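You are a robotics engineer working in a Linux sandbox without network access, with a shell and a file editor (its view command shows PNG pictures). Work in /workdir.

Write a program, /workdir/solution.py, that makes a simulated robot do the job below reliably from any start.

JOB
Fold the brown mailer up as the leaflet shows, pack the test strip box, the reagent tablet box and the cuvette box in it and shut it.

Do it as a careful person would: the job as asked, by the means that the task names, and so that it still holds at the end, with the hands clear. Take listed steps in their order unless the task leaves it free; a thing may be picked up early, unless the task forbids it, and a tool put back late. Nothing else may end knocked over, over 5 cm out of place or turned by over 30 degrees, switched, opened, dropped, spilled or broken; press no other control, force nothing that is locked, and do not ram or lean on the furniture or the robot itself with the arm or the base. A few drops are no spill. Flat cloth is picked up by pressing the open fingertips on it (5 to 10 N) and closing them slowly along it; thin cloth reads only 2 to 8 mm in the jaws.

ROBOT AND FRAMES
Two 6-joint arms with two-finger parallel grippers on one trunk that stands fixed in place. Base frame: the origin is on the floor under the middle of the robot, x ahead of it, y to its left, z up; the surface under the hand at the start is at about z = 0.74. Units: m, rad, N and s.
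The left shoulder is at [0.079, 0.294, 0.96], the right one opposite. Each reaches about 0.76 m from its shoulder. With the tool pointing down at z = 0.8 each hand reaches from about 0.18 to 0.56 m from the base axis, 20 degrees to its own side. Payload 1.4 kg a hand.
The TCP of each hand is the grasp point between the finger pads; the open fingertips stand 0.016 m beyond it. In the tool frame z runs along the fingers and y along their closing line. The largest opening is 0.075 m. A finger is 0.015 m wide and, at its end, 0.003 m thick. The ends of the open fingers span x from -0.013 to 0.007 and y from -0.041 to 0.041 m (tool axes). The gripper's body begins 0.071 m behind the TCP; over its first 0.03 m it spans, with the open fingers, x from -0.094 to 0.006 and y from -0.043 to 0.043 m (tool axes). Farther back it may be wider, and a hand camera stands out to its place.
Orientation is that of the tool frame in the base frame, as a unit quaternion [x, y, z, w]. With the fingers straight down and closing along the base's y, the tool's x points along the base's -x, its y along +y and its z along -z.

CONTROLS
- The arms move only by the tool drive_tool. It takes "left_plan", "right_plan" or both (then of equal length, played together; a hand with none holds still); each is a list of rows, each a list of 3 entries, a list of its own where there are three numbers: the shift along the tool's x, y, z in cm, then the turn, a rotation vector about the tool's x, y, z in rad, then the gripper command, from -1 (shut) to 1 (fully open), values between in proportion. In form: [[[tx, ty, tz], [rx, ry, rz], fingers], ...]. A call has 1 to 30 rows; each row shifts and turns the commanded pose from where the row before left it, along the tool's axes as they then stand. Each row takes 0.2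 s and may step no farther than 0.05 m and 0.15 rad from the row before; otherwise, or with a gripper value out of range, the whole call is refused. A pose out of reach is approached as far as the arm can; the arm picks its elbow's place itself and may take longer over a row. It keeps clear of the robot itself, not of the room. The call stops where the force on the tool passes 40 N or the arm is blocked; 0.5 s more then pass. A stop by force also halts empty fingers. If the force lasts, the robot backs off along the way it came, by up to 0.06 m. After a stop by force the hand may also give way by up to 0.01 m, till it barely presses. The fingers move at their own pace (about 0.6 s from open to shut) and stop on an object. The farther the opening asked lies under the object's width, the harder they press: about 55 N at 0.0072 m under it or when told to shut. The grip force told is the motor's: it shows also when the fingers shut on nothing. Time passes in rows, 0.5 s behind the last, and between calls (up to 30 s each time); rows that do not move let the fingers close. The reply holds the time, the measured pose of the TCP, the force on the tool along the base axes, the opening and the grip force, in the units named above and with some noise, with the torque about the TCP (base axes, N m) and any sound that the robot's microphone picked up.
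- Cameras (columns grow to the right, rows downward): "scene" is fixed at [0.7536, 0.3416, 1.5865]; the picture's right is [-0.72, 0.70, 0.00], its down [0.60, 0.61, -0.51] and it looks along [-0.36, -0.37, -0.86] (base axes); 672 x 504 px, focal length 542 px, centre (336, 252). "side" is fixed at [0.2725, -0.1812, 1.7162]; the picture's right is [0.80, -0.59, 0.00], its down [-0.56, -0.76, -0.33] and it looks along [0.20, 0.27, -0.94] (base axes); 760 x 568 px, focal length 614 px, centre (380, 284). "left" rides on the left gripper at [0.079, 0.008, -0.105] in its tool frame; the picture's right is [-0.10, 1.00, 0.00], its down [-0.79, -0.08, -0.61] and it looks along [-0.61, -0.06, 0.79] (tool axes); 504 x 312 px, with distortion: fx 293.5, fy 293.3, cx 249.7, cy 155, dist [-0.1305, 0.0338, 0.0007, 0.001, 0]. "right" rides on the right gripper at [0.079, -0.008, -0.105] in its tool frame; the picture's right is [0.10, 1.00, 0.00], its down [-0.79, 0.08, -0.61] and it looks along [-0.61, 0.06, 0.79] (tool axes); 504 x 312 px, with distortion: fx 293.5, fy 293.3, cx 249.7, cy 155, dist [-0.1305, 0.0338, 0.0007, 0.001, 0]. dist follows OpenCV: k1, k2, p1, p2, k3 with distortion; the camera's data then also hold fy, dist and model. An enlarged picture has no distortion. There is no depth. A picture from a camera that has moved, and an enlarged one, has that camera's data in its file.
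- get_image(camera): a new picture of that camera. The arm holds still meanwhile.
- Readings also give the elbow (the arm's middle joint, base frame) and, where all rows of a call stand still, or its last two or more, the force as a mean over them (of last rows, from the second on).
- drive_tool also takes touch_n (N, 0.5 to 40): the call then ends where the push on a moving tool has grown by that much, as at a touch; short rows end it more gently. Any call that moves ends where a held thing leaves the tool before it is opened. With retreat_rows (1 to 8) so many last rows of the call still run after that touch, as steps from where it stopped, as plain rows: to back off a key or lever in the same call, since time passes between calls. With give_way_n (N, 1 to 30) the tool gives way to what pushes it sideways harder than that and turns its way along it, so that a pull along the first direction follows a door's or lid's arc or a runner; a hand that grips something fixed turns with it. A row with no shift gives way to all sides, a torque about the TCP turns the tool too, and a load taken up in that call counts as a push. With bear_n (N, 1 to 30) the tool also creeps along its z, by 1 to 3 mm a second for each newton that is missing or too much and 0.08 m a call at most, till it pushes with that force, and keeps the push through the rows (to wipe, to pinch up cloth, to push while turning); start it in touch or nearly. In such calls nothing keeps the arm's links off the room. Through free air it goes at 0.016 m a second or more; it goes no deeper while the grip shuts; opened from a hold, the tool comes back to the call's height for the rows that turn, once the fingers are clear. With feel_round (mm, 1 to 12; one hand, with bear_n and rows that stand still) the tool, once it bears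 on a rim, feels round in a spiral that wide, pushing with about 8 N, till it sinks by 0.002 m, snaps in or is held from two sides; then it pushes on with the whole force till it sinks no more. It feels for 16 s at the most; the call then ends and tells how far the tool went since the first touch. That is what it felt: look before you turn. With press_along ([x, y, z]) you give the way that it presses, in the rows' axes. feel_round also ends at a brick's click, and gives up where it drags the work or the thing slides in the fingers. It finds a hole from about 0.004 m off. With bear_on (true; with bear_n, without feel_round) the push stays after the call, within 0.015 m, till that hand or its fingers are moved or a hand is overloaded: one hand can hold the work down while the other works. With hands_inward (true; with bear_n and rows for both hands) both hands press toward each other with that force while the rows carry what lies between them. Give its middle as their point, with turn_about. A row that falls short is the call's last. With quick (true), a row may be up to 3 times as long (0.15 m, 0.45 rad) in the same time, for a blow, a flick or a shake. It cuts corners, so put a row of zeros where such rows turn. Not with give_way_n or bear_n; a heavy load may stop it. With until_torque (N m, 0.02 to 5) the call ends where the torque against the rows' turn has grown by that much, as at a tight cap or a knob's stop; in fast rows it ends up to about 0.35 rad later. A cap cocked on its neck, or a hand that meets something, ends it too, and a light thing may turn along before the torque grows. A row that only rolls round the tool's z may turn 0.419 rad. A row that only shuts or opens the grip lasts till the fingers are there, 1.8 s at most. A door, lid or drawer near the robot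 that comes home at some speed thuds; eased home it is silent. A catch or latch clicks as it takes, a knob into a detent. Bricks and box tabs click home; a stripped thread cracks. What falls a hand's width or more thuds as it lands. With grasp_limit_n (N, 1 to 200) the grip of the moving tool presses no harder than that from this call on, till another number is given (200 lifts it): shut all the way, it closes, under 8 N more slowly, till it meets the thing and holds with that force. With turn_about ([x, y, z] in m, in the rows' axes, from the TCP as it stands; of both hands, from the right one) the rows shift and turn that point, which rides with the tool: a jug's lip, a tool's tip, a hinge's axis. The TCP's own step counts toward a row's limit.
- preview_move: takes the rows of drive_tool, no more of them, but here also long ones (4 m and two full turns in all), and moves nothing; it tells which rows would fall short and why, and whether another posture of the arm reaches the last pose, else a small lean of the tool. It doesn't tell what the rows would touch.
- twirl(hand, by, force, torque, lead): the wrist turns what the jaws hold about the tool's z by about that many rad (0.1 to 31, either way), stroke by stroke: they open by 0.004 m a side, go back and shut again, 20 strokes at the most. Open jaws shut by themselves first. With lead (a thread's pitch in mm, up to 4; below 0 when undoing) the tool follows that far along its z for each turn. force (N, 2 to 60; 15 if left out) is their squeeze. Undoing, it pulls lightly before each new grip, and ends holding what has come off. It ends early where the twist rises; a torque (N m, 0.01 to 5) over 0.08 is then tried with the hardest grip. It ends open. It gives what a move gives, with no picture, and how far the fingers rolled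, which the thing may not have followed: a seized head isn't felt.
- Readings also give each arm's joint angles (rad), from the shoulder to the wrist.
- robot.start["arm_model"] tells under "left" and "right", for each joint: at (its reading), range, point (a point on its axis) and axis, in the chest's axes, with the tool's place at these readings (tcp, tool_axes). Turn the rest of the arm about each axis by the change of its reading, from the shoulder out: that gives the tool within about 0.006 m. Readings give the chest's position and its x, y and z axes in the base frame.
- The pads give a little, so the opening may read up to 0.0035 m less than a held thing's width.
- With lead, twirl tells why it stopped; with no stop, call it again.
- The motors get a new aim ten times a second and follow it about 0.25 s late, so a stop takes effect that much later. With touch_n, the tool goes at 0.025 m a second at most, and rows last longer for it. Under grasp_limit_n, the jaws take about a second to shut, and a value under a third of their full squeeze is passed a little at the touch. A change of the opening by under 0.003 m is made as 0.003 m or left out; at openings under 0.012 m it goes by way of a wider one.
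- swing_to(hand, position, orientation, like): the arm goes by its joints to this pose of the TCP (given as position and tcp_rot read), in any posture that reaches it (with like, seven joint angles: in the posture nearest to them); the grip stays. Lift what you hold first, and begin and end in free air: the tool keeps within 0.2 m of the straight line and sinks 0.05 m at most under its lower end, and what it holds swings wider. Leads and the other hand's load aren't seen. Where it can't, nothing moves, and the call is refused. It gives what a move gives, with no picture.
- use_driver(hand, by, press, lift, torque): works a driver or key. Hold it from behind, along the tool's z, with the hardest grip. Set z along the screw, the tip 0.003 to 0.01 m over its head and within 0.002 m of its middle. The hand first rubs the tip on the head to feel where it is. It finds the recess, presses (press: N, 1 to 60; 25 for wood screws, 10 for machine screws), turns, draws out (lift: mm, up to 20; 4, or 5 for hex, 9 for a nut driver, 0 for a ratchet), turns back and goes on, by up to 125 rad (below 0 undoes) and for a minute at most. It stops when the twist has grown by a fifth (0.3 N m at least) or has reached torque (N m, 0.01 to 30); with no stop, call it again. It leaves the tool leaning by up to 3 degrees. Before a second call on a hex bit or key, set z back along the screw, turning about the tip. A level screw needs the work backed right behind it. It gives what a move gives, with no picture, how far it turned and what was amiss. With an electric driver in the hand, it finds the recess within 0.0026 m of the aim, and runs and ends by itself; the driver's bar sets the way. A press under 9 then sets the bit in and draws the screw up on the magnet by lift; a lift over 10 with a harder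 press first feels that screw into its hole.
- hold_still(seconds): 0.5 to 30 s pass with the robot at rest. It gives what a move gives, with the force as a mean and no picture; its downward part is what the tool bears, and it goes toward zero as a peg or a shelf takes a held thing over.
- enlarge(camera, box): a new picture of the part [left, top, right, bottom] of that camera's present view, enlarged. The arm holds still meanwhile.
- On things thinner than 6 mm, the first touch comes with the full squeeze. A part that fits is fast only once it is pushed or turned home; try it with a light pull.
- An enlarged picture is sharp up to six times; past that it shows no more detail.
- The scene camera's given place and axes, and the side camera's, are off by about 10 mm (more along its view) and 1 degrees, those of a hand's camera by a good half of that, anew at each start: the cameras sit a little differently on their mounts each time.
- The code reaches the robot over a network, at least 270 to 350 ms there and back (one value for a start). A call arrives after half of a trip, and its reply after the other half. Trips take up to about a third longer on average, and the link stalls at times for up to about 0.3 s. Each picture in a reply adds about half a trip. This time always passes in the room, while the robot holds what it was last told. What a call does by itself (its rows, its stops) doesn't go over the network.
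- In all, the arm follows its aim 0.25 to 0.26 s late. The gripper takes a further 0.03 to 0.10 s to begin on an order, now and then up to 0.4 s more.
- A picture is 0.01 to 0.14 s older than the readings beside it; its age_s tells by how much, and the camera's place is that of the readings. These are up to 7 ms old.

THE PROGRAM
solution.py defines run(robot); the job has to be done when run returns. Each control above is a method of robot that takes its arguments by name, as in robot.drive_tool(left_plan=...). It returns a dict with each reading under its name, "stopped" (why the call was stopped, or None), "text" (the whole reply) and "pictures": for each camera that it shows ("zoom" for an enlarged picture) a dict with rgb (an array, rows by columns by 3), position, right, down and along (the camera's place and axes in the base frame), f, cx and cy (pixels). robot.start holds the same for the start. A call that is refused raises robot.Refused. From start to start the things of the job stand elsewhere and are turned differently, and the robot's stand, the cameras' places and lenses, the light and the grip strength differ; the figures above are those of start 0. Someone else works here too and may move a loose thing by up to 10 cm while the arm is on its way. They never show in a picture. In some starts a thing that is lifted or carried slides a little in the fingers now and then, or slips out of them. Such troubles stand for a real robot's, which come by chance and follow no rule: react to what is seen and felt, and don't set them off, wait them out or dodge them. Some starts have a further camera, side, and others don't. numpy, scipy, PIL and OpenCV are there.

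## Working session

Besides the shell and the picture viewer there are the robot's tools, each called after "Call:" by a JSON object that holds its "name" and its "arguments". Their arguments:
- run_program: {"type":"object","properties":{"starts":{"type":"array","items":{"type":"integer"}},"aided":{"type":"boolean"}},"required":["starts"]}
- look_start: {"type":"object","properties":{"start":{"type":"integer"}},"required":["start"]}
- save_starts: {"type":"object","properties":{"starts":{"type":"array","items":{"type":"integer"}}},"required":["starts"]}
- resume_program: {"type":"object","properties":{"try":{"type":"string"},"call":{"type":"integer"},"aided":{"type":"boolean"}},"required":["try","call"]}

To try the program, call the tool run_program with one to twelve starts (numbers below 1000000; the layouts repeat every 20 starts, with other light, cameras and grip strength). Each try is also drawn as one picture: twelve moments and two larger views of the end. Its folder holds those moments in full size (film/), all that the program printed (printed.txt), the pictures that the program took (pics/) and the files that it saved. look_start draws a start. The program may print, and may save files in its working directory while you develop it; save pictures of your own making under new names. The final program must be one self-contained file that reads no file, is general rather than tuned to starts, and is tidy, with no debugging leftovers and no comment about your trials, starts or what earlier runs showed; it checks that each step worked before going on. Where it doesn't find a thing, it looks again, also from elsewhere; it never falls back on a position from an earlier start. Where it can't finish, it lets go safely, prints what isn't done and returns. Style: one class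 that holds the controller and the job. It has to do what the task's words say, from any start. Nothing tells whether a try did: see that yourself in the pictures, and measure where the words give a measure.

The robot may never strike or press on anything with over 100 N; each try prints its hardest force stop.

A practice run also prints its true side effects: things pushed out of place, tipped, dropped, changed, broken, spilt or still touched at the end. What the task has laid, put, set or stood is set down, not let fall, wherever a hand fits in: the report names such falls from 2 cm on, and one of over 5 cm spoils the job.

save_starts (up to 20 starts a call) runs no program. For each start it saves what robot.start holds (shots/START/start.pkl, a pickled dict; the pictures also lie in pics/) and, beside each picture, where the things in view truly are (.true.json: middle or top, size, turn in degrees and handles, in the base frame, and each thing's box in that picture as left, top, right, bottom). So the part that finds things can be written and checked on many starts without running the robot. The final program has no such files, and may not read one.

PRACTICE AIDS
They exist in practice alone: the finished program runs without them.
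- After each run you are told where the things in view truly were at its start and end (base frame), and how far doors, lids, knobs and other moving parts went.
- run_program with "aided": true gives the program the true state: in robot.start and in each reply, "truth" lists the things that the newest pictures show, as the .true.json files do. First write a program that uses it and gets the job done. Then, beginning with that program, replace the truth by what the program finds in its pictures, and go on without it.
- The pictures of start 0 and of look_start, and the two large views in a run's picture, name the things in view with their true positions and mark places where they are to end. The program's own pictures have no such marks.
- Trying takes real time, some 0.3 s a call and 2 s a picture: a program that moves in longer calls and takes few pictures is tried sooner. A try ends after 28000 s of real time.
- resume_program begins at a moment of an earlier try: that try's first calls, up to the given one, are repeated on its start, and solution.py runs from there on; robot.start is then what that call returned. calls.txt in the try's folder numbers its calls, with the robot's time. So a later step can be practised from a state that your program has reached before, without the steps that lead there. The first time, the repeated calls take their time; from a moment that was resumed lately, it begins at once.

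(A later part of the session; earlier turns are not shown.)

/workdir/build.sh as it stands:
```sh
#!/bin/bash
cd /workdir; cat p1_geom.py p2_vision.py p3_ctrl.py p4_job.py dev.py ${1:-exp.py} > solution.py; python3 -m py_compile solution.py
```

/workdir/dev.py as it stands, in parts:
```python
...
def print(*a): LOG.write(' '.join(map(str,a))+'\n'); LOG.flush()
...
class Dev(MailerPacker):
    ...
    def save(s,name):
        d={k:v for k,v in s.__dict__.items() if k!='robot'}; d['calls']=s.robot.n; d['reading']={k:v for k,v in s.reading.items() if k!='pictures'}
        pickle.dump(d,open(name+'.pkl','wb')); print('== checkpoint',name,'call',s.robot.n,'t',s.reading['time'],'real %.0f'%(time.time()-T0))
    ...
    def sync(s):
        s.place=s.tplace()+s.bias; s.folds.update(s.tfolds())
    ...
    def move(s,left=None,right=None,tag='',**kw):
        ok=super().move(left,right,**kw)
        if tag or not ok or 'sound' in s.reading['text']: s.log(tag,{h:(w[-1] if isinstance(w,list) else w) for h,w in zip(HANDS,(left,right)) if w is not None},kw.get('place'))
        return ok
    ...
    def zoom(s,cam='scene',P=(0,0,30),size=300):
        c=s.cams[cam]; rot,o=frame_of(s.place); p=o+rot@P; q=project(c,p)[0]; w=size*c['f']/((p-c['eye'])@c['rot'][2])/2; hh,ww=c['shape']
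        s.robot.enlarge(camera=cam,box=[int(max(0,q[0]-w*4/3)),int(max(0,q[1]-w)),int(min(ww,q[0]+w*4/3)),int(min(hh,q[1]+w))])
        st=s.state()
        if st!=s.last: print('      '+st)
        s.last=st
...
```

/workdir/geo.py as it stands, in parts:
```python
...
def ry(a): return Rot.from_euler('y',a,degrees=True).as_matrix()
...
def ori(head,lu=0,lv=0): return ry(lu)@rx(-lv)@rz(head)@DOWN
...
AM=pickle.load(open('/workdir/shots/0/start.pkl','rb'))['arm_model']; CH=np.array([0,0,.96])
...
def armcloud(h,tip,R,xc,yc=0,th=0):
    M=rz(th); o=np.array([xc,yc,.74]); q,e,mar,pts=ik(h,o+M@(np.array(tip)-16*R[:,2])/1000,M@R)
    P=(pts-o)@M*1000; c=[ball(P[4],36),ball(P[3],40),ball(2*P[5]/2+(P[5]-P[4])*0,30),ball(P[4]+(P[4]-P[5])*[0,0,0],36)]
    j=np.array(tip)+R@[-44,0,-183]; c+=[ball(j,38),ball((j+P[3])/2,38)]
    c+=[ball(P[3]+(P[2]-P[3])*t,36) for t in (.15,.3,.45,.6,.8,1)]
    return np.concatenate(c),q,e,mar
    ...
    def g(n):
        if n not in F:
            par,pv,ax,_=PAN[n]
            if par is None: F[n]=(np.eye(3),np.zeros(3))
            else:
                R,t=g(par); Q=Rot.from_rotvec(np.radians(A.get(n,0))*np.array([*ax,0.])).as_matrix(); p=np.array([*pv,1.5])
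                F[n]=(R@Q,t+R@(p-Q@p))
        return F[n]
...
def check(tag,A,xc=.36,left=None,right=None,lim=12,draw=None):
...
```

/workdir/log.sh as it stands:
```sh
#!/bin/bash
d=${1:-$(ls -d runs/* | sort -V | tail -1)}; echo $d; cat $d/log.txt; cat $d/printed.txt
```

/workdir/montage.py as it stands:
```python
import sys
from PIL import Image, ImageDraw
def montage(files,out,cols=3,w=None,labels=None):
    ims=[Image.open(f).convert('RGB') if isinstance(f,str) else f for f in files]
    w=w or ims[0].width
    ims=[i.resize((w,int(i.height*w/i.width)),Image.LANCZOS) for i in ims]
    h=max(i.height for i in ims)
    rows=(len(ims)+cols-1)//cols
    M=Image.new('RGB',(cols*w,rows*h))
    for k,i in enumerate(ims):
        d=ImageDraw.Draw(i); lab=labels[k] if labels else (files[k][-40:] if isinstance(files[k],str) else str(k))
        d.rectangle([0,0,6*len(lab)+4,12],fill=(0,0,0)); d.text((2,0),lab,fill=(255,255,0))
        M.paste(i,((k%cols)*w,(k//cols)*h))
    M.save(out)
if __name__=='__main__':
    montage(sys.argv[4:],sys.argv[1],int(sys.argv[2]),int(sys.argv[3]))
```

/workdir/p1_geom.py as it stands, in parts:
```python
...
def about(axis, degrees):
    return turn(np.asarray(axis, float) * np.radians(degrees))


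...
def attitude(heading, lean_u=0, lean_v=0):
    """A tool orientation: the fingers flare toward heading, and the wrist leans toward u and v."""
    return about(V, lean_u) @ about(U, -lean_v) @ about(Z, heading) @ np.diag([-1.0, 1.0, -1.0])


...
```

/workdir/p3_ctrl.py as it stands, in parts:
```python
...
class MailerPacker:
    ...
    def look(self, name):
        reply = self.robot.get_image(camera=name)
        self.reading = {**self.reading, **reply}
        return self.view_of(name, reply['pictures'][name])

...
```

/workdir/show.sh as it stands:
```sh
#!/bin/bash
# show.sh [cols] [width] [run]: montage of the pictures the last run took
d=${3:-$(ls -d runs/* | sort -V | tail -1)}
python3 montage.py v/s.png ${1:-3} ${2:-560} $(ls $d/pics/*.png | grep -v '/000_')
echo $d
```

View /workdir/start0/pics/000_scene.png

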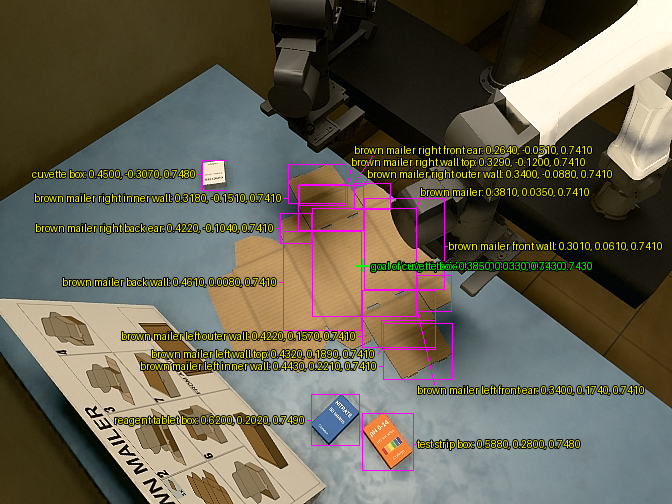

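View /workdir/v/leaf.png

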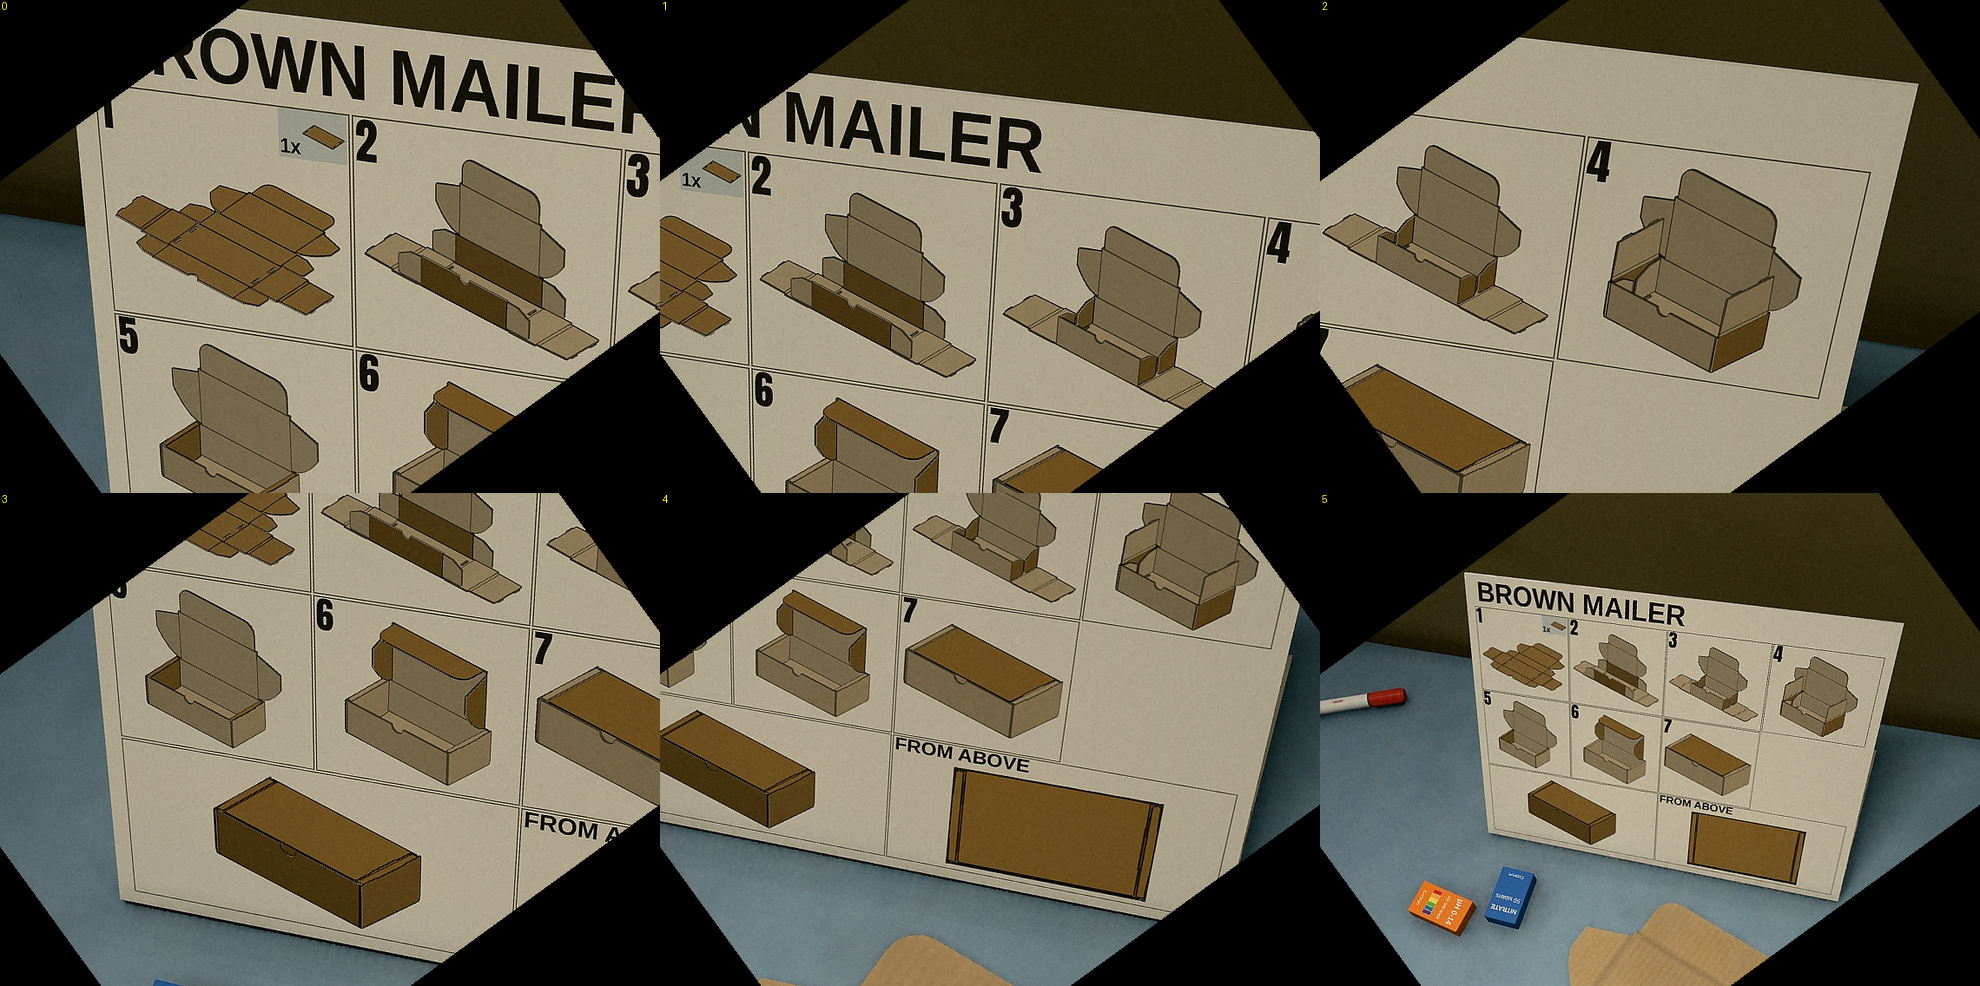

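View /workdir/v/top.png

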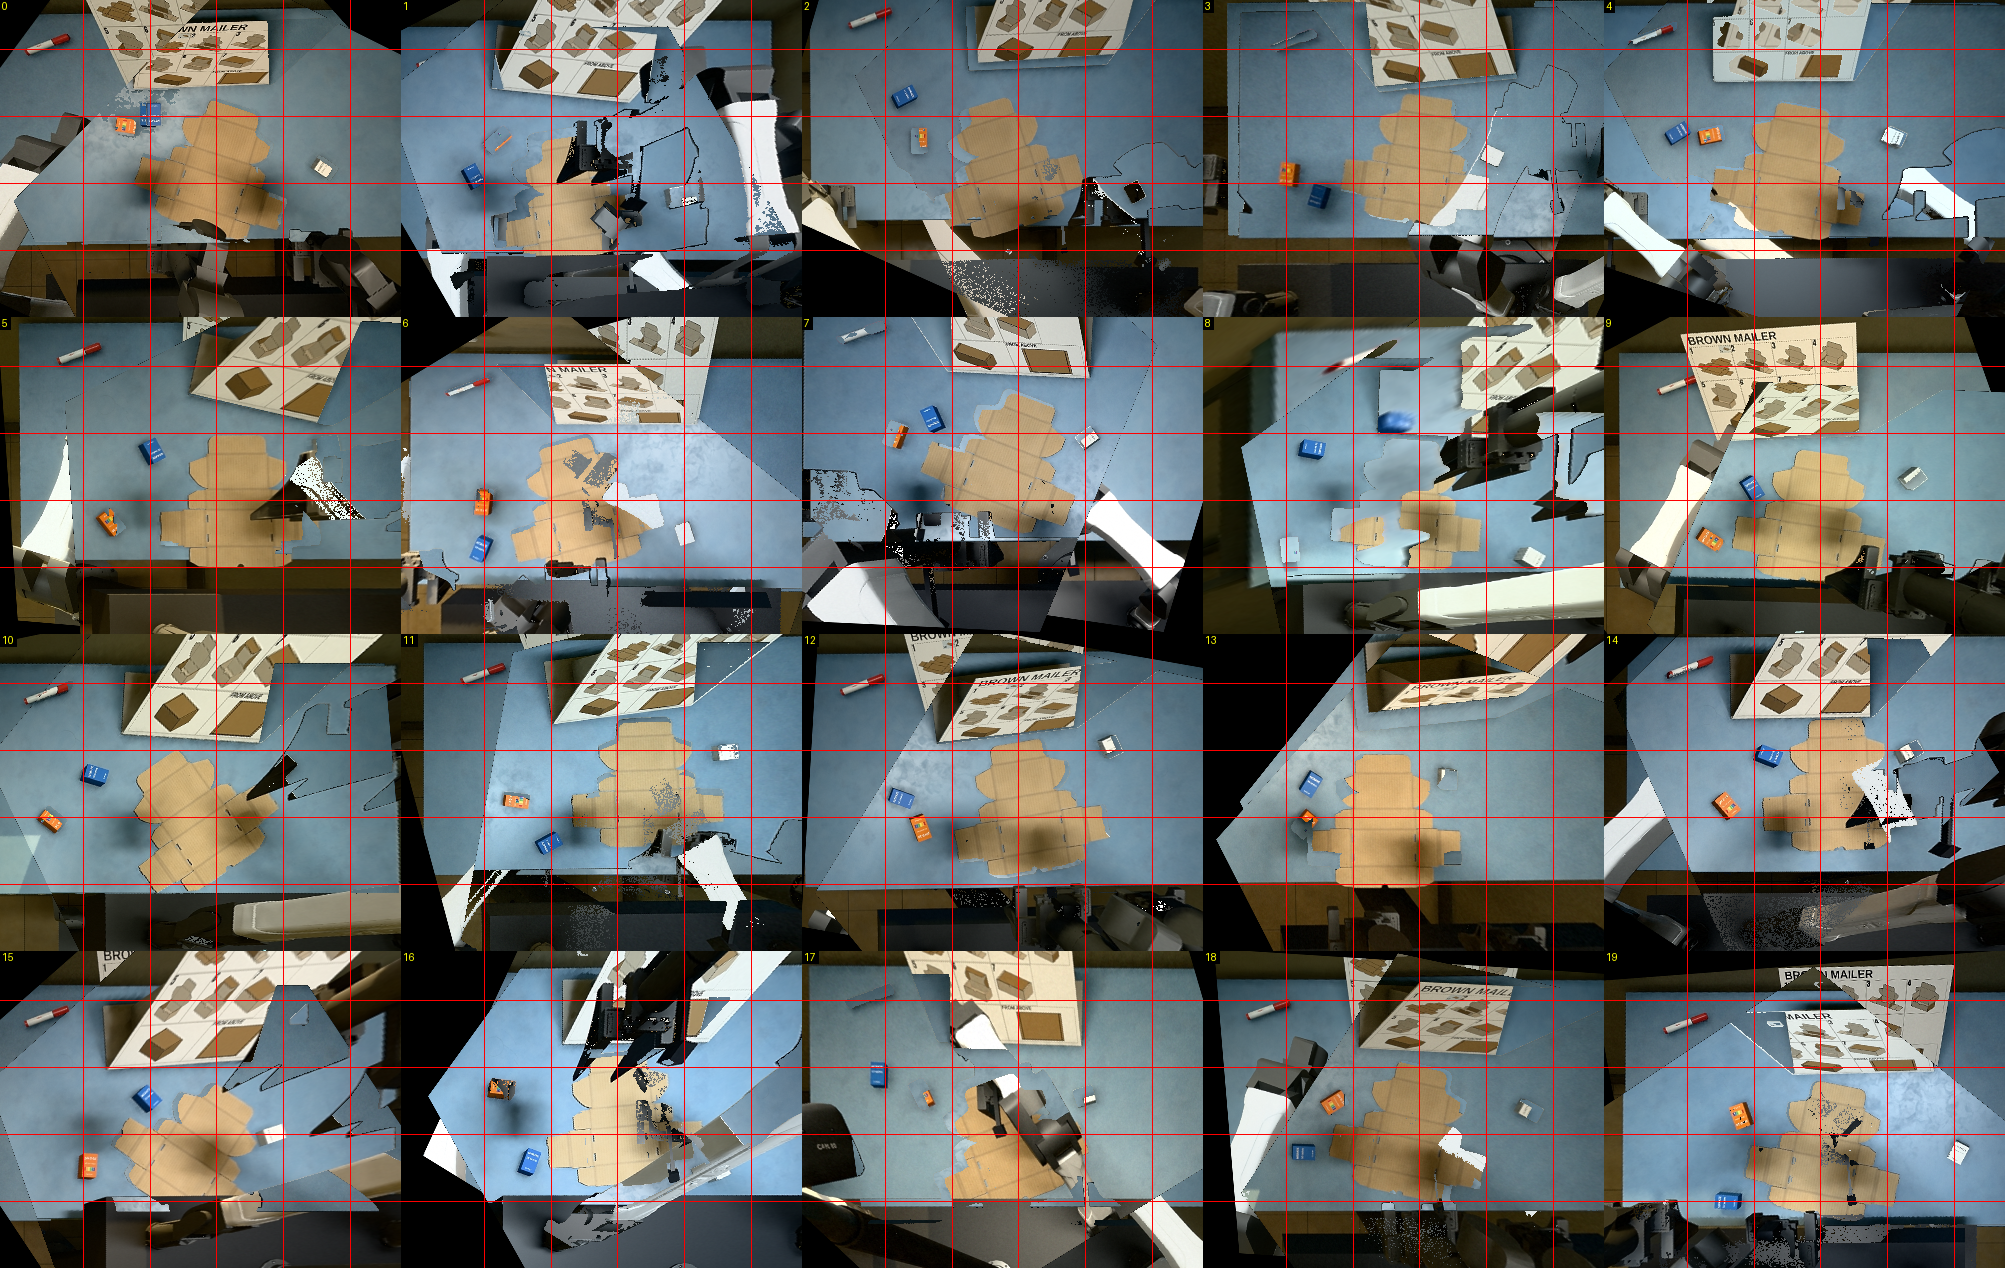

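```bash
cd /workdir; cat > t.py <<'E'
from geo import *
def stick(a,R,over=28,r=152,v=103):
    C=np.array([54,v,1.5])+ry(-a)@[r,0,-1.5]
    return (C+over*R[:,2]-6*R[:,0]+np.array([0,4,-4]),R,0)
D=[]
for xc in (.30,.345):
  for lv,lu in ((55,0),(45,10),(45,0)):
    for a in (13,40,70,100):
        R=ori(0,lu,lv)
        check(f'{xc} {lv} {lu} a{a}',{'B':a},xc,stick(a,R),([5,-30,3],ori(90,-10,-30),0),draw=D if (xc,lv)==(.345,55) and a in(13,100) else None)
Image.fromarray(np.concatenate([np.array(d) for d in D])).save('v/g.png')
E
python3 t.py
```

```text
0.3 55 0 a13 | l lid=10 lw=-1 | r base=-1 | hh=inf
0.3 55 0 a40 | l lid=9 lw=-0 | r base=-1 | hh=inf
0.3 55 0 a70 | l lid=5 lw=-0 | r base=-1 | hh=inf
0.3 55 0 a100 | l lid=-1 lw=-1 | r base=-1 lid=3B flap=-1A rw=4B | hh=inf
0.3 45 10 a13 | l lw=-0 | r base=-1 | hh=inf
0.3 45 10 a40 | l lid=10 lw=0 | r base=-1 | hh=inf
0.3 45 10 a70 | l lid=4 lw=1 | r base=-1 | hh=inf
0.3 45 10 a100 | l lid=-1 lw=-1 | r base=-1 lid=3B flap=-1A rw=4B | hh=inf
0.3 45 0 a13 | l lw=-1 | r base=-1 | hh=inf
0.3 45 0 a40 | l lid=11 lw=-0 | r base=-1 | hh=inf
0.3 45 0 a70 | l lid=6 lw=-0 | r base=-1 | hh=inf
0.3 45 0 a100 | l lid=-1 lw=-1 | r base=-1 lid=3B flap=-1A rw=4B | hh=inf
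0.345 55 0 a13 | l elbow32 lid=10 lw=-1 | r base=-1 | hh=inf
0.345 55 0 a40 | l lid=9 lw=-0 | r base=-1 | hh=inf
0.345 55 0 a70 | l lid=5 lw=-0 | r base=-1 | hh=inf
0.345 55 0 a100 | l lid=-1 lw=-1 | r base=-1 lid=3B flap=-1A rw=4B | hh=inf
0.345 45 10 a13 | l UNREACH 32 elbow19 lw=-0 | r base=-1 | hh=inf
0.345 45 10 a40 | l J4m=11 elbow24 lid=10 lw=0 | r base=-1 | hh=inf
0.345 45 10 a70 | l lid=4 lw=1 | r base=-1 | hh=inf
0.345 45 10 a100 | l lid=-1 lw=-1 | r base=-1 lid=3B flap=-1A rw=4B | hh=inf
0.345 45 0 a13 | l elbow27 lw=-1 | r base=-1 | hh=inf
0.345 45 0 a40 | l lid=11 lw=-0 | r base=-1 | hh=inf
0.345 45 0 a70 | l lid=6 lw=-0 | r base=-1 | hh=inf
0.345 45 0 a100 | l lid=-1 lw=-1 | r base=-1 lid=3B flap=-1A rw=4B | hh=inf
```

```bash
cd /workdir; cat >> dev.py <<'E'
def holdway(p,R,P=20,w=0,side=(0,0,0)):
    p=np.array([*p[:2],2.])
    return [(p-R[:,2]*50,R,w),(p+6*Z,R,w),(p+Z,R,w),(p,R,w,-P*Z/2),(p,R,w,-P*Z+side)]
def unhold(p,R,w=0):
    p=np.array([*p[:2],2.]); return [(p+2*Z,R,w),(p+10*Z,R,w),(p-R[:,2]*50,R,w)]
E
cat > exp.py <<'E'
def run(robot):
    c=Dev(robot,'030_start16/back1.pkl'); c.sync()
    R=attitude(0,0,55); HR=attitude(90,-10,-30); HP=(5,-30)
    def stick(a,over=28,r=152,v=103,f=0):
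        rot=about(-V,a)
        C=np.array([54,v,1.5])+rot@[r,0,-1.5]
        return (C+over*R[:,2]-6*R[:,0]+np.array([0,4,-4]),R,0,f*(rot@[-.7,-.2,.7]))
    c.move(([150,170,90],attitude(-45,0,30),0),holdway(HP,HR)[0])
    c.move(([225,100,50],R,0),holdway(HP,HR),tag='hold')
    c.sync()
    c.move([(stick(12)[0]+[14,0,0],R,0),stick(12)],step=15,tag='under'); c.look('left')
    for a in (20,30,45,60,75,90,98):
        c.move([stick(b,f=3) for b in (a-5,a)],step=20,tag=str(a))
    c.zoom('side',(50,0,80),400)
    c.move([stick(b) for b in (85,70,55)]+[(stick(48)[0]+[15,0,0],R,0),(stick(48)[0]+[15,80,20],R,0)],step=20,tag='off')
    c.move(None,unhold(HP,HR),tag='unhold')
    c.save('back2')
E
./build.sh
```

```text
(no output)
```

Call:
{"name": "resume_program", "arguments": {"try": "030_start16", "call": 47, "aided": true}}

```text
start 16: the program ran to its end; ended at 98 s after 14 calls; force stops 0; side effects: none; picture: runs/031_start16/film.png
truly, at the start (base frame, m): brown mailer middle [0.356, 0.009, 0.741], turned -85.0 degrees; test strip box middle [0.516, 0.378, 0.748], turned 173.0 degrees; brown mailer inside top [0.36, 0.01, 0.743], turned -85.0 degrees; reagent tablet box middle [0.301, 0.296, 0.749], turned -110.0 degrees; cuvette box middle [0.278, -0.244, 0.748], turned -64.0 degrees; brown mailer right outer wall middle [0.367, -0.119, 0.741], turned to -0.0 degrees (shut 90.0, open 0.0); brown mailer right front ear middle [0.284, -0.117, 0.741], turned to -0.0 degrees (shut 90.0, open 0.0); brown mailer right wall top middle [0.371, -0.153, 0.741], turned to 0.0 degrees (shut 90.0, open 0.0); brown mailer left inner wall middle [0.338, 0.204, 0.741], turned to 0.0 degrees (shut 90.0, open 0.0); brown mailer right inner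 wall middle [0.374, -0.186, 0.741], turned to 0.0 degrees (shut 90.0, open 0.0); brown mailer front wall middle [0.272, 0.002, 0.741], turned to 0.0 degrees (shut 90.0, open 0.0); brown mailer right back ear middle [0.449, -0.102, 0.741], turned to 0.0 degrees (shut 90.0, open 0.0); brown mailer left wall top middle [0.341, 0.171, 0.741], turned to 0.0 degrees (shut 90.0, open 0.0); brown mailer back wall middle [0.44, 0.017, 0.741], turned to -0.0 degrees (shut 90.0, open 0.0); brown mailer left outer wall middle [0.344, 0.138, 0.741], turned to -0.0 degrees (shut 90.0, open 0.0); brown mailer left back ear middle [0.428, 0.135, 0.741], turned to 0.0 degrees (shut 90.0, open 0.0)
truly, at the end (base frame, m): brown mailer middle [0.349, 0.002, 0.754], turned -98.0 degrees; test strip box middle [0.516, 0.378, 0.748], turned 173.0 degrees; brown mailer inside top [0.353, 0.001, 0.755], turned -98.0 degrees; reagent tablet box middle [0.301, 0.296, 0.749], turned -110.0 degrees; cuvette box middle [0.25, -0.258, 0.748], turned -47.0 degrees; brown mailer right outer wall middle [0.332, -0.126, 0.754], turned to 0.3 degrees (shut 90.0, open 0.0); brown mailer right front ear middle [0.253, -0.105, 0.774], turned to 0.2 degrees (shut 90.0, open 0.0); brown mailer front wall middle [0.268, 0.013, 0.774], turned to 0.1 degrees (shut 90.0, open 0.0); brown mailer right wall top middle [0.327, -0.159, 0.755], turned to 0.1 degrees (shut 90.0, open 0.0); brown mailer right back ear middle [0.414, -0.127, 0.742], turned to 0.0 degrees (shut 90.0, open 0.0); brown mailer back wall middle [0.431, -0.009, 0.742], turned to 13.4 degrees (shut 90.0, open 0.0); brown mailer left lid wing middle [0.528, 0.088, 0.742], turned to -0.0 degrees (shut 90.0, open 0.0); brown mailer right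 inner wall middle [0.323, -0.192, 0.755], turned to 0.1 degrees (shut 90.0, open 0.0); brown mailer left back ear middle [0.446, 0.109, 0.742], turned to 1.2 degrees (shut 90.0, open 0.0); brown mailer right lid wing middle [0.499, -0.129, 0.742], turned to 0.4 degrees (shut 90.0, open 0.0); brown mailer left wall top middle [0.371, 0.163, 0.754], turned to 0.6 degrees (shut 90.0, open 0.0)
truly, parts that move: brown mailer right outer wall turns from 90 (shut) to 0 (open) degrees: -0 at the start, -0.1 to 0.7 on the way, 0.3 at the end; brown mailer right front ear turns from 90 (shut) to 0 (open) degrees: -0 at the start, -0 to 0.2 on the way, 0.2 at the end; brown mailer right wall top turns from 90 (shut) to 0 (open) degrees: 0 at the start, 0 to 0.1 on the way, 0.1 at the end; brown mailer left inner wall turns from 90 (shut) to 0 (open) degrees: 0 at the start, 0 to 0.1 on the way, 0.1 at the end; brown mailer right inner wall turns from 90 (shut) to 0 (open) degrees: 0 at the start, 0 to 0.1 on the way, 0.1 at the end; brown mailer front wall turns from 90 (shut) to 0 (open) degrees: 0 at the start, 0 to 0.1 on the way, 0.1 at the end; brown mailer right back ear turns from 90 (shut) to 0 (open) degrees: 0 at the start, 0 to 0 on the way, 0 at the end; brown mailer left wall top turns from 90 (shut) to 0 (open) degrees: 0 at the start, 0 to 0.6 on the way, 0.6 at the end
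```

```bash
cd /workdir; ./log.sh; ./show.sh 2 600
```

```text
runs/031_start16
hold #49 | l [162.4 126.3  63.3] e[-62.6  26.3  13.3] F[-3. -0.  1.] g0.0 | r [ -2.1 -54.5  44.5] e[ -7.1 -24.5  42.5] F[-1.  0.  2.] g0.0 left hand out of reach, approached as far as the arm can: row 5 (row 5: the arm can't take that pose from this posture; short by 0 
      M[1. 0.] 0deg tilt14 z14 back=13.6 lbe=1.2
under #50 | l [174.2  85.2  14.2] e[-34.8   1.1   2.6] F[ 1. -0. -0.] g0.0 
      M[0. 0.] 0deg tilt14 z14 back=13.6 lbe=1.2
20 #52 | l [169.   82.2  35.5] e[-34.4  -1.8   3.5] F[-1.  0.  0.] g0.0 
30 #53 | l [162.9  81.8  57.9] e[-29.5  -2.3   1.8] F[-5. -1.  1.] g0.0 
45 #54 | l [162.2  81.6  90.5] e[-6.3 -2.4  2.7] F[ 8.  2. -1.] g0.0 
60 #55 | l [130.6  82.5 112.8] e[-6.7 -1.6  0.5] F[10.  1. -2.] g0.0 
75 #56 | l [ 94.2  84.  126.7] e[-6.6 -0.1 -1.2] F[ 7.  1. -1.] g0.0 
90 #57 | l [ 56.3  84.6 131.8] e[-5.2  0.5 -1.6] F[ 6.  1. -1.] g0.0 
98 #58 | l [ 36.5  84.7 130. ] e[-3.9  0.6 -2.1] F[ 5.  2. -0.] g0.0 
off #60 | l [153.5 161.4 109.9] e[-24.3  -2.6  -3.5] F[-2. -1. -0.] g0.0 
unhold #61 | r [ -1.9 -54.9  44.3] e[ 0.6  0.1 -0.4] F[ 1.  3. -3.] g0.0 
      M[1. 1.] -1deg tilt13 z12 back=13.4 lbe=1.2
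== checkpoint back2 call 61 t 98.0 real 116
runs/031_start16
```

```bash
cd /workdir; grep -n -A12 '^49\|^50' runs/031_start16/calls.txt | cut -c1-700 | head -20; python3 - <<'E'
import pickle,numpy as np
from geo import *
print(np.degrees(np.array(AM['left']['range'])))
for tip,R in (([225,100,50],ori(0,0,55)),([209,84,12],ori(0,0,55)),([150,170,90],ori(-45,0,30)),([162,126,63],ori(0,0,55))):
    a,q,e,m=armcloud('left',tip,R,.3435,-.0066,-4.9); print(np.degrees(q),e,m)
E
```

```text
49:49 80.2 s drive_tool
50:50 82.3 s drive_tool
51-51 82.6 s get_image
52-52 84.0 s drive_tool
53-53 85.3 s drive_tool
54-54 86.8 s drive_tool
55-55 88.3 s drive_tool
56-56 89.7 s drive_tool
57-57 91.2 s drive_tool
58-58 92.4 s drive_tool
59-59 92.7 s enlarge
60-60 96.3 s drive_tool
61-61 98.0 s drive_tool
[[-148.  173.]
 [ -88.  118.]
 [   0.    0.]
 [   2.  175.]
 [ -88.   88.]
 [   2.  178.]
 [-118.  118.]]
[ 8.1 87.8 16.4 70.2 35.2  6.3] 0.03996637435519804 [156.1  30.2  14.4  17.8  33.2 111.7]
[ 9.8 87.9 24.7 60.2 35.3  8.7] 0.021113329123737857 [157.8  30.1  22.7  27.8  33.3 109.3]
[ 10.4  55.5  55.5  65.8  60.2 -38.7] 1.5698460636766647e-06 [158.4  62.5  53.5  22.2  58.2  79.3]
[ 5.6 71.  47.6 60.5 35.   1.1] 8.726945662658706e-08 [153.6  47.   45.6  27.5  33.  116.9]
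```

```bash
cd /workdir; cat > t.py <<'E'
from geo import *
def fork(a,k,lv,hd,over=16,r=131,w=30):
    R=ry(-k*a)@ori(hd,0,lv)
    C=np.array([54,138.5,1.5])+ry(-a)@[r,0,-1.5]
    y=R[:,1]*np.sign(R[2,1])
    return (C+over*R[:,2]-6*R[:,0]+y*w/2,R,w)
for xc in (.30,.375):
  for k,lv,hd in ((.7,60,0),(.5,60,0),(.7,55,-10)):
    for a in (13,40,70,100):
        check(f'{xc} {k} {lv} {hd} a{a}',{'B':a},xc,fork(a,k,lv,hd),([0,-30,3],ori(90,-15,-30),0))
E
python3 t.py
```

```text
0.3 0.7 60 0 a13 | l lw=1 | r base=-1 | hh=inf
0.3 0.7 60 0 a40 | l lw=1 | r base=-1 | hh=inf
0.3 0.7 60 0 a70 | l lw=1 | r base=-1 | hh=inf
0.3 0.7 60 0 a100 | l J3m=6 lw=1 | r base=-1 flap=6A | hh=inf
0.3 0.5 60 0 a13 | l lw=1 | r base=-1 | hh=inf
0.3 0.5 60 0 a40 | l lw=1 | r base=-1 | hh=inf
0.3 0.5 60 0 a70 | l lw=1 | r base=-1 | hh=inf
0.3 0.5 60 0 a100 | l lw=1 | r base=-1 flap=6A | hh=inf
0.3 0.7 55 -10 a13 | l lw=-0 | r base=-1 | hh=inf
0.3 0.7 55 -10 a40 | l lw=0 | r base=-1 | hh=inf
0.3 0.7 55 -10 a70 | l lw=0 | r base=-1 | hh=inf
0.3 0.7 55 -10 a100 | l J3m=2 J4m=12 lw=0 | r base=-1 flap=6A | hh=inf
0.375 0.7 60 0 a13 | l lw=1 | r base=-1 | hh=inf
0.375 0.7 60 0 a40 | l lw=1 | r base=-1 | hh=inf
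0.375 0.7 60 0 a70 | l lw=1 | r base=-1 | hh=inf
0.375 0.7 60 0 a100 | l lw=1 | r base=-1 flap=3A | hh=inf
0.375 0.5 60 0 a13 | l lw=1 | r base=-1 | hh=inf
0.375 0.5 60 0 a40 | l lw=1 | r base=-1 | hh=inf
0.375 0.5 60 0 a70 | l lw=1 | r base=-1 | hh=inf
0.375 0.5 60 0 a100 | l lw=1 | r base=-1 flap=3A | hh=inf
0.375 0.7 55 -10 a13 | l lw=-0 | r base=-1 | hh=inf
0.375 0.7 55 -10 a40 | l lw=0 | r base=-1 | hh=inf
0.375 0.7 55 -10 a70 | l lw=0 | r base=-1 | hh=inf
0.375 0.7 55 -10 a100 | l lw=0 | r base=-1 flap=3A | hh=inf
```

```bash
cd /workdir; cat > exp.py <<'E'
def run(robot):
    c=Dev(robot,'030_start16/back1.pkl'); c.sync()
    HR=attitude(90,-15,-30); HP=(0,-30)
    def fork(a,over=16,r=131,w=30,f=0,out=0):
        R=about(-V,.4*a)@attitude(0,0,60); rot=about(-V,a)
        C=np.array([54,138.5+out,1.5])+rot@[r,0,-1.5]
        y=R[:,1]*np.sign(R[2,1])
        return (C+over*R[:,2]-6*R[:,0]+y*w/2,R,w,f*(rot@[0,-.4,1]))
    c.move(([140,170,90],attitude(-45,0,30),30),holdway(HP,HR)[0])
    c.move(fork(14,out=35),holdway(HP,HR),tag='hold')
    c.sync()
    c.move([fork(11,out=25),fork(11)],step=15,tag='under'); c.look('left')
    for a in (20,30,45,60,75,90,98):
        c.move([fork(b,f=2.2) for b in (a-5,a)],step=20,tag=str(a))
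    c.zoom('side',(50,0,80),400)
    c.move([fork(b) for b in (85,70,55,45)]+[fork(45,out=60)],step=20,tag='off')
    c.move(None,unhold(HP,HR),tag='unhold')
    c.save('back2')
E
./build.sh
```

```text
(no output)
```

Call:
{"name": "resume_program", "arguments": {"try": "030_start16", "call": 47, "aided": true}}

```text
start 16: the program ran to its end; ended at 99 s after 14 calls; force stops 0; side effects: none; picture: runs/032_start16/film.png
truly, at the start (base frame, m): brown mailer middle [0.356, 0.009, 0.741], turned -85.0 degrees; test strip box middle [0.516, 0.378, 0.748], turned 173.0 degrees; brown mailer inside top [0.36, 0.01, 0.743], turned -85.0 degrees; reagent tablet box middle [0.301, 0.296, 0.749], turned -110.0 degrees; cuvette box middle [0.278, -0.244, 0.748], turned -64.0 degrees; brown mailer right outer wall middle [0.367, -0.119, 0.741], turned to -0.0 degrees (shut 90.0, open 0.0); brown mailer right front ear middle [0.284, -0.117, 0.741], turned to -0.0 degrees (shut 90.0, open 0.0); brown mailer right wall top middle [0.371, -0.153, 0.741], turned to 0.0 degrees (shut 90.0, open 0.0); brown mailer left inner wall middle [0.338, 0.204, 0.741], turned to 0.0 degrees (shut 90.0, open 0.0); brown mailer right inner wall middle [0.374, -0.186, 0.741], turned to 0.0 degrees (shut 90.0, open 0.0); brown mailer front wall middle [0.272, 0.002, 0.741], turned to 0.0 degrees (shut 90.0, open 0.0); brown mailer right back ear middle [0.449, -0.102, 0.741], turned to 0.0 degrees (shut 90.0, open 0.0); brown mailer left wall top middle [0.341, 0.171, 0.741], turned to 0.0 degrees (shut 90.0, open 0.0); brown mailer back wall middle [0.44, 0.017, 0.741], turned to -0.0 degrees (shut 90.0, open 0.0); brown mailer left outer wall middle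 [0.344, 0.138, 0.741], turned to -0.0 degrees (shut 90.0, open 0.0); brown mailer left back ear middle [0.428, 0.135, 0.741], turned to 0.0 degrees (shut 90.0, open 0.0)
truly, at the end (base frame, m): brown mailer middle [0.347, 0.002, 0.741], turned -98.0 degrees; test strip box middle [0.516, 0.378, 0.748], turned 173.0 degrees; brown mailer inside top [0.351, 0.002, 0.743], turned -98.0 degrees; reagent tablet box middle [0.301, 0.296, 0.749], turned -110.0 degrees; cuvette box middle [0.25, -0.258, 0.748], turned -47.0 degrees; brown mailer right outer wall middle [0.33, -0.126, 0.742], turned to 0.3 degrees (shut 90.0, open 0.0); brown mailer left lid wing middle [0.501, 0.092, 0.815], turned to 7.8 degrees (shut 90.0, open 0.0); brown mailer right front ear middle [0.249, -0.104, 0.742], turned to 0.2 degrees (shut 90.0, open 0.0); brown mailer front wall middle [0.263, 0.013, 0.742], turned to 0.1 degrees (shut 90.0, open 0.0); brown mailer right back ear middle [0.407, -0.126, 0.759], turned to 0.0 degrees (shut 90.0, open 0.0); brown mailer right wall top middle [0.325, -0.159, 0.742], turned to 0.1 degrees (shut 90.0, open 0.0); brown mailer back wall middle [0.424, -0.008, 0.76], turned to 38.2 degrees (shut 90.0, open 0.0); brown mailer left back ear middle [0.439, 0.11, 0.76], turned to 1.2 degrees (shut 90.0, open 0.0); brown mailer right inner wall middle [0.321, -0.192, 0.742], turned to 0.0 degrees (shut 90.0, open 0.0); brown mailer right lid wing middle [0.474, -0.125, 0.813], turned to 0.4 degrees (shut 90.0, open 0.0); brown mailer lid middle [0.488, -0.017, 0.812], turned to 0.8 degrees (shut 90.0, open 0.0)
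truly, parts that move: brown mailer right outer wall turns from 90 (shut) to 0 (open) degrees: -0 at the start, -0 to 0.4 on the way, 0.3 at the end; brown mailer right front ear turns from 90 (shut) to 0 (open) degrees: -0 at the start, -0 to 0.2 on the way, 0.2 at the end; brown mailer right wall top turns from 90 (shut) to 0 (open) degrees: 0 at the start, 0 to 0.1 on the way, 0.1 at the end; brown mailer left inner wall turns from 90 (shut) to 0 (open) degrees: 0 at the start, 0 to 0.1 on the way, 0.1 at the end; brown mailer right inner wall turns from 90 (shut) to 0 (open) degrees: 0 at the start, 0 to 0.1 on the way, 0 at the end; brown mailer front wall turns from 90 (shut) to 0 (open) degrees: 0 at the start, 0 to 0.1 on the way, 0.1 at the end; brown mailer right back ear turns from 90 (shut) to 0 (open) degrees: 0 at the start, 0 to 0 on the way, 0 at the end; brown mailer left wall top turns from 90 (shut) to 0 (open) degrees: 0 at the start, 0 to 0.6 on the way, 0.6 at the end
```

```bash
cd /workdir; ./log.sh; ./show.sh 2 600
```

```text
runs/032_start16
hold #49 | l [172.5 151.8  36.3] e[-14.4  -0.4  -1. ] F[ 6.  0. -3.] g30.3 | r [ -4.4 -33.2   0.3] e[-4.4 -3.2 -1.7] F[-3. -3. 21.] g0.0 
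      M[-0.  1.] -1deg back=13.2 lbe=1.2
under #50 | l [174.1 117.1  31.2] e[-14.4  -0.    0.7] F[-3. -0.  3.] g30.3 
      M[0. 0.] 0deg back=13.2 lbe=1.2
20 #52 | l [180.6 115.2  53.7] e[-2.2 -1.9  3. ] F[ 3. -1. -4.] g30.3 
      M[0. 0.] 0deg back=19.2 lbe=1.2 lw=4.9 lid=0.8
30 #53 | l [172.6 114.9  75.2] e[-0.4 -2.2  3.3] F[10.  3. -2.] g30.3 
      M[0. 0.] 0deg back=26.1 lbe=1.2 lw=8.9 lid=3.4
45 #54 | l [151.6 115.4 100.9] e[-0.2 -1.7  1.2] F[ 8.  2. -3.] g30.3 
      M[0. 0.] 0deg back=36.3 lbe=1.2 lw=14.6 lid=6.6
60 #55 | l [123.4 115.2 122.3] e[-0.8 -1.9  1.1] F[ 8.  1. -3.] g30.3 
      M[0. 0.] 0deg back=49.1 lbe=1.2 lw=19.1 lid=7.7
75 #56 | l [ 90.9 115.9 135.6] e[-1.2 -1.2  0.7] F[ 6.  0. -2.] g30.3 
      M[0. 0.] 0deg back=63.5 lbe=1.2 lw=20.3 lid=7.6
90 #57 | l [ 56.3 116.5 140.4] e[-1.1 -0.6  0.3] F[ 5.  0. -2.] g30.3 
      M[0. 0.] 0deg back=78.5 lbe=1.2 lw=19.9 lid=7.6
98 #58 | l [ 37.5 116.3 139.5] e[-1.2 -0.9  0.4] F[ 5.  0. -1.] g30.3 
      M[0. 0.] 0deg back=86.9 lbe=1.2 lw=18.6 lid=7.6
off #60 | l [151.4 177.4  99.1] e[-0.5  0.3 -0.6] F[-6. -2.  1.] g30.3 
      M[0. 0.] 0deg back=38.2 lbe=1.2 lw=7.8 lid=0.9
unhold #61 | r [-10.6 -54.8  43.2] e[ 0.6  0.2 -0.7] F[ 2.  2. -2.] g0.0 
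      M[0. 0.] 0deg back=38.2 lbe=1.2 lw=7.8 lid=0.8
== checkpoint back2 call 61 t 98.7 real 47
runs/032_start16
```

```bash
cd /workdir; cat > exp.py <<'E'
def run(robot):
    c=Dev(robot,'030_start16/back1.pkl'); c.sync()
    HR=attitude(90,-20,-30); HP=(-5,-30)
    def fork(a,over=16,r=131,w=30,f=0,out=0):
        R=about(-V,15+.25*a)@attitude(0,0,60); rot=about(-V,a)
        C=np.array([54,138.5+out,1.5])+rot@[r,0,-1.5]
        y=R[:,1]*np.sign(R[2,1])
        return (C+over*R[:,2]-6*R[:,0]+y*w/2,R,w,f*(rot@[0,-.4,1]))
    c.move(([140,170,90],attitude(-45,0,30),30),holdway(HP,HR)[0])
    c.move(fork(11,out=35),holdway(HP,HR),tag='hold')
    c.sync()
    c.move([fork(11)],step=15,tag='under')
    c.move([fork(b,f=2.2) for b in range(20,111,10)],step=20,tag='up')
    c.robot.hold_still(seconds=4); c.zoom('side',(50,0,80),400)
    c.move([fork(b) for b in (95,80,65,55)]+[fork(55,out=60)],step=20,tag='off')
    c.move(([120,200,230],attitude(-45,0,20),0),unhold(HP,HR),tag='unhold')
    c.save('back2'); c.sync()
    HR=attitude(0,0,-30); HP=(0,-150); R=attitude(-90,-10,0)
    def stick(a,r,f=0,v=-20):
        rot=about(-V,a); return (np.array([54,v,1.5])+rot@[r,0,-5],R,0,f*rot[:,2])
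    a0=c.folds['back']; top=stick(a0,220)[0]
    c.move((top+[15,30,40],R,0),([0,-170,80],HR,0),tag='over')
    c.move([(top+[18,0,30],R,0),(top+[18,0,-25],R,0)],holdway(HP,HR),tag='hold')
    c.move([stick(a,r,1) for a,r in ((a0+3,205),(70,197),(85,195))],step=20,tag='85')
    for a,r in ((100,195),(110,195),(125,150),(138,115),(143,105),(147,100),(150,100)):
        c.move([stick(a,r,330/r)],step=15,tag=str(a))
    c.robot.hold_still(seconds=6); c.zoom('side',(0,0,50),400)
    c.move([stick(a,r) for a,r in ((138,115),(125,150),(110,195),(90,200),(80,205),(78,250))],step=25,tag='off')
    c.move(None,unhold(HP,HR),tag='unhold'); c.save('back3'); c.robot.hold_still(seconds=10); c.zoom('side',(0,0,50),400)
E
./build.sh
```

```text
(no output)
```

Call:
{"name": "resume_program", "arguments": {"try": "030_start16", "call": 47, "aided": true}}

```text
start 16: the program ran to its end; ended at 140 s after 24 calls; force stops 0; side effects: none; picture: runs/033_start16/film.png
truly, at the start (base frame, m): brown mailer middle [0.356, 0.009, 0.741], turned -85.0 degrees; test strip box middle [0.516, 0.378, 0.748], turned 173.0 degrees; brown mailer inside top [0.36, 0.01, 0.743], turned -85.0 degrees; reagent tablet box middle [0.301, 0.296, 0.749], turned -110.0 degrees; cuvette box middle [0.278, -0.244, 0.748], turned -64.0 degrees; brown mailer right outer wall middle [0.367, -0.119, 0.741], turned to -0.0 degrees (shut 90.0, open 0.0); brown mailer right front ear middle [0.284, -0.117, 0.741], turned to -0.0 degrees (shut 90.0, open 0.0); brown mailer right wall top middle [0.371, -0.153, 0.741], turned to 0.0 degrees (shut 90.0, open 0.0); brown mailer left inner wall middle [0.338, 0.204, 0.741], turned to 0.0 degrees (shut 90.0, open 0.0); brown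 mailer right inner wall middle [0.374, -0.186, 0.741], turned to 0.0 degrees (shut 90.0, open 0.0); brown mailer front wall middle [0.272, 0.002, 0.741], turned to 0.0 degrees (shut 90.0, open 0.0); brown mailer right back ear middle [0.449, -0.102, 0.741], turned to 0.0 degrees (shut 90.0, open 0.0); brown mailer left wall top middle [0.341, 0.171, 0.741], turned to 0.0 degrees (shut 90.0, open 0.0); brown mailer back wall middle [0.44, 0.017, 0.741], turned to -0.0 degrees (shut 90.0, open 0.0); brown mailer left outer wall middle [0.344, 0.138, 0.741], turned to -0.0 degrees (shut 90.0, open 0.0); brown mailer left back ear middle [0.428, 0.135, 0.741], turned to 0.0 degrees (shut 90.0, open 0.0)
truly, at the end (base frame, m): brown mailer middle [0.346, 0.002, 0.742], turned -97.0 degrees; test strip box middle [0.516, 0.378, 0.748], turned 173.0 degrees; brown mailer inside top [0.35, 0.001, 0.743], turned -97.0 degrees; reagent tablet box middle [0.301, 0.296, 0.749], turned -110.0 degrees; cuvette box middle [0.25, -0.258, 0.748], turned -47.0 degrees; brown mailer right inner wall middle [0.321, -0.193, 0.742], turned to 0.0 degrees (shut 90.0, open 0.0); brown mailer right wall top middle [0.325, -0.16, 0.742], turned to 1.1 degrees (shut 90.0, open 0.0); brown mailer right outer wall middle [0.33, -0.126, 0.741], turned to -0.0 degrees (shut 90.0, open 0.0); brown mailer right back ear middle [0.403, -0.125, 0.764], turned to 0.0 degrees (shut 90.0, open 0.0); brown mailer right front ear middle [0.249, -0.105, 0.742], turned to 0.1 degrees (shut 90.0, open 0.0); brown mailer tuck flap middle [0.52, -0.021, 0.892], turned to -0.1 degrees (shut 90.0, open 0.0); brown mailer right lid wing middle [0.457, -0.123, 0.83], turned to 0.4 degrees (shut 90.0, open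 0.0); brown mailer lid middle [0.471, -0.015, 0.83], turned to 0.9 degrees (shut 90.0, open 0.0); brown mailer left lid wing middle [0.483, 0.094, 0.832], turned to 8.3 degrees (shut 90.0, open 0.0); brown mailer back wall middle [0.419, -0.008, 0.765], turned to 50.6 degrees (shut 90.0, open 0.0); brown mailer front wall middle [0.263, 0.013, 0.742], turned to 0.1 degrees (shut 90.0, open 0.0)
truly, parts that move: brown mailer right outer wall turns from 90 (shut) to 0 (open) degrees: -0 at the start, -0.1 to 0.4 on the way, -0 at the end; brown mailer right front ear turns from 90 (shut) to 0 (open) degrees: -0 at the start, -0 to 0.2 on the way, 0.1 at the end; brown mailer right wall top turns from 90 (shut) to 0 (open) degrees: 0 at the start, 0 to 1.1 on the way, 1.1 at the end; brown mailer left inner wall turns from 90 (shut) to 0 (open) degrees: 0 at the start, 0 to 0.1 on the way, 0.1 at the end; brown mailer right inner wall turns from 90 (shut) to 0 (open) degrees: 0 at the start, 0 to 0.1 on the way, 0 at the end; brown mailer front wall turns from 90 (shut) to 0 (open) degrees: 0 at the start, 0 to 0.1 on the way, 0.1 at the end; brown mailer right back ear turns from 90 (shut) to 0 (open) degrees: 0 at the start, 0 to 0 on the way, 0 at the end; brown mailer left wall top turns from 90 (shut) to 0 (open) degrees: 0 at the start, 0 to 0.6 on the way, 0.6 at the end
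```

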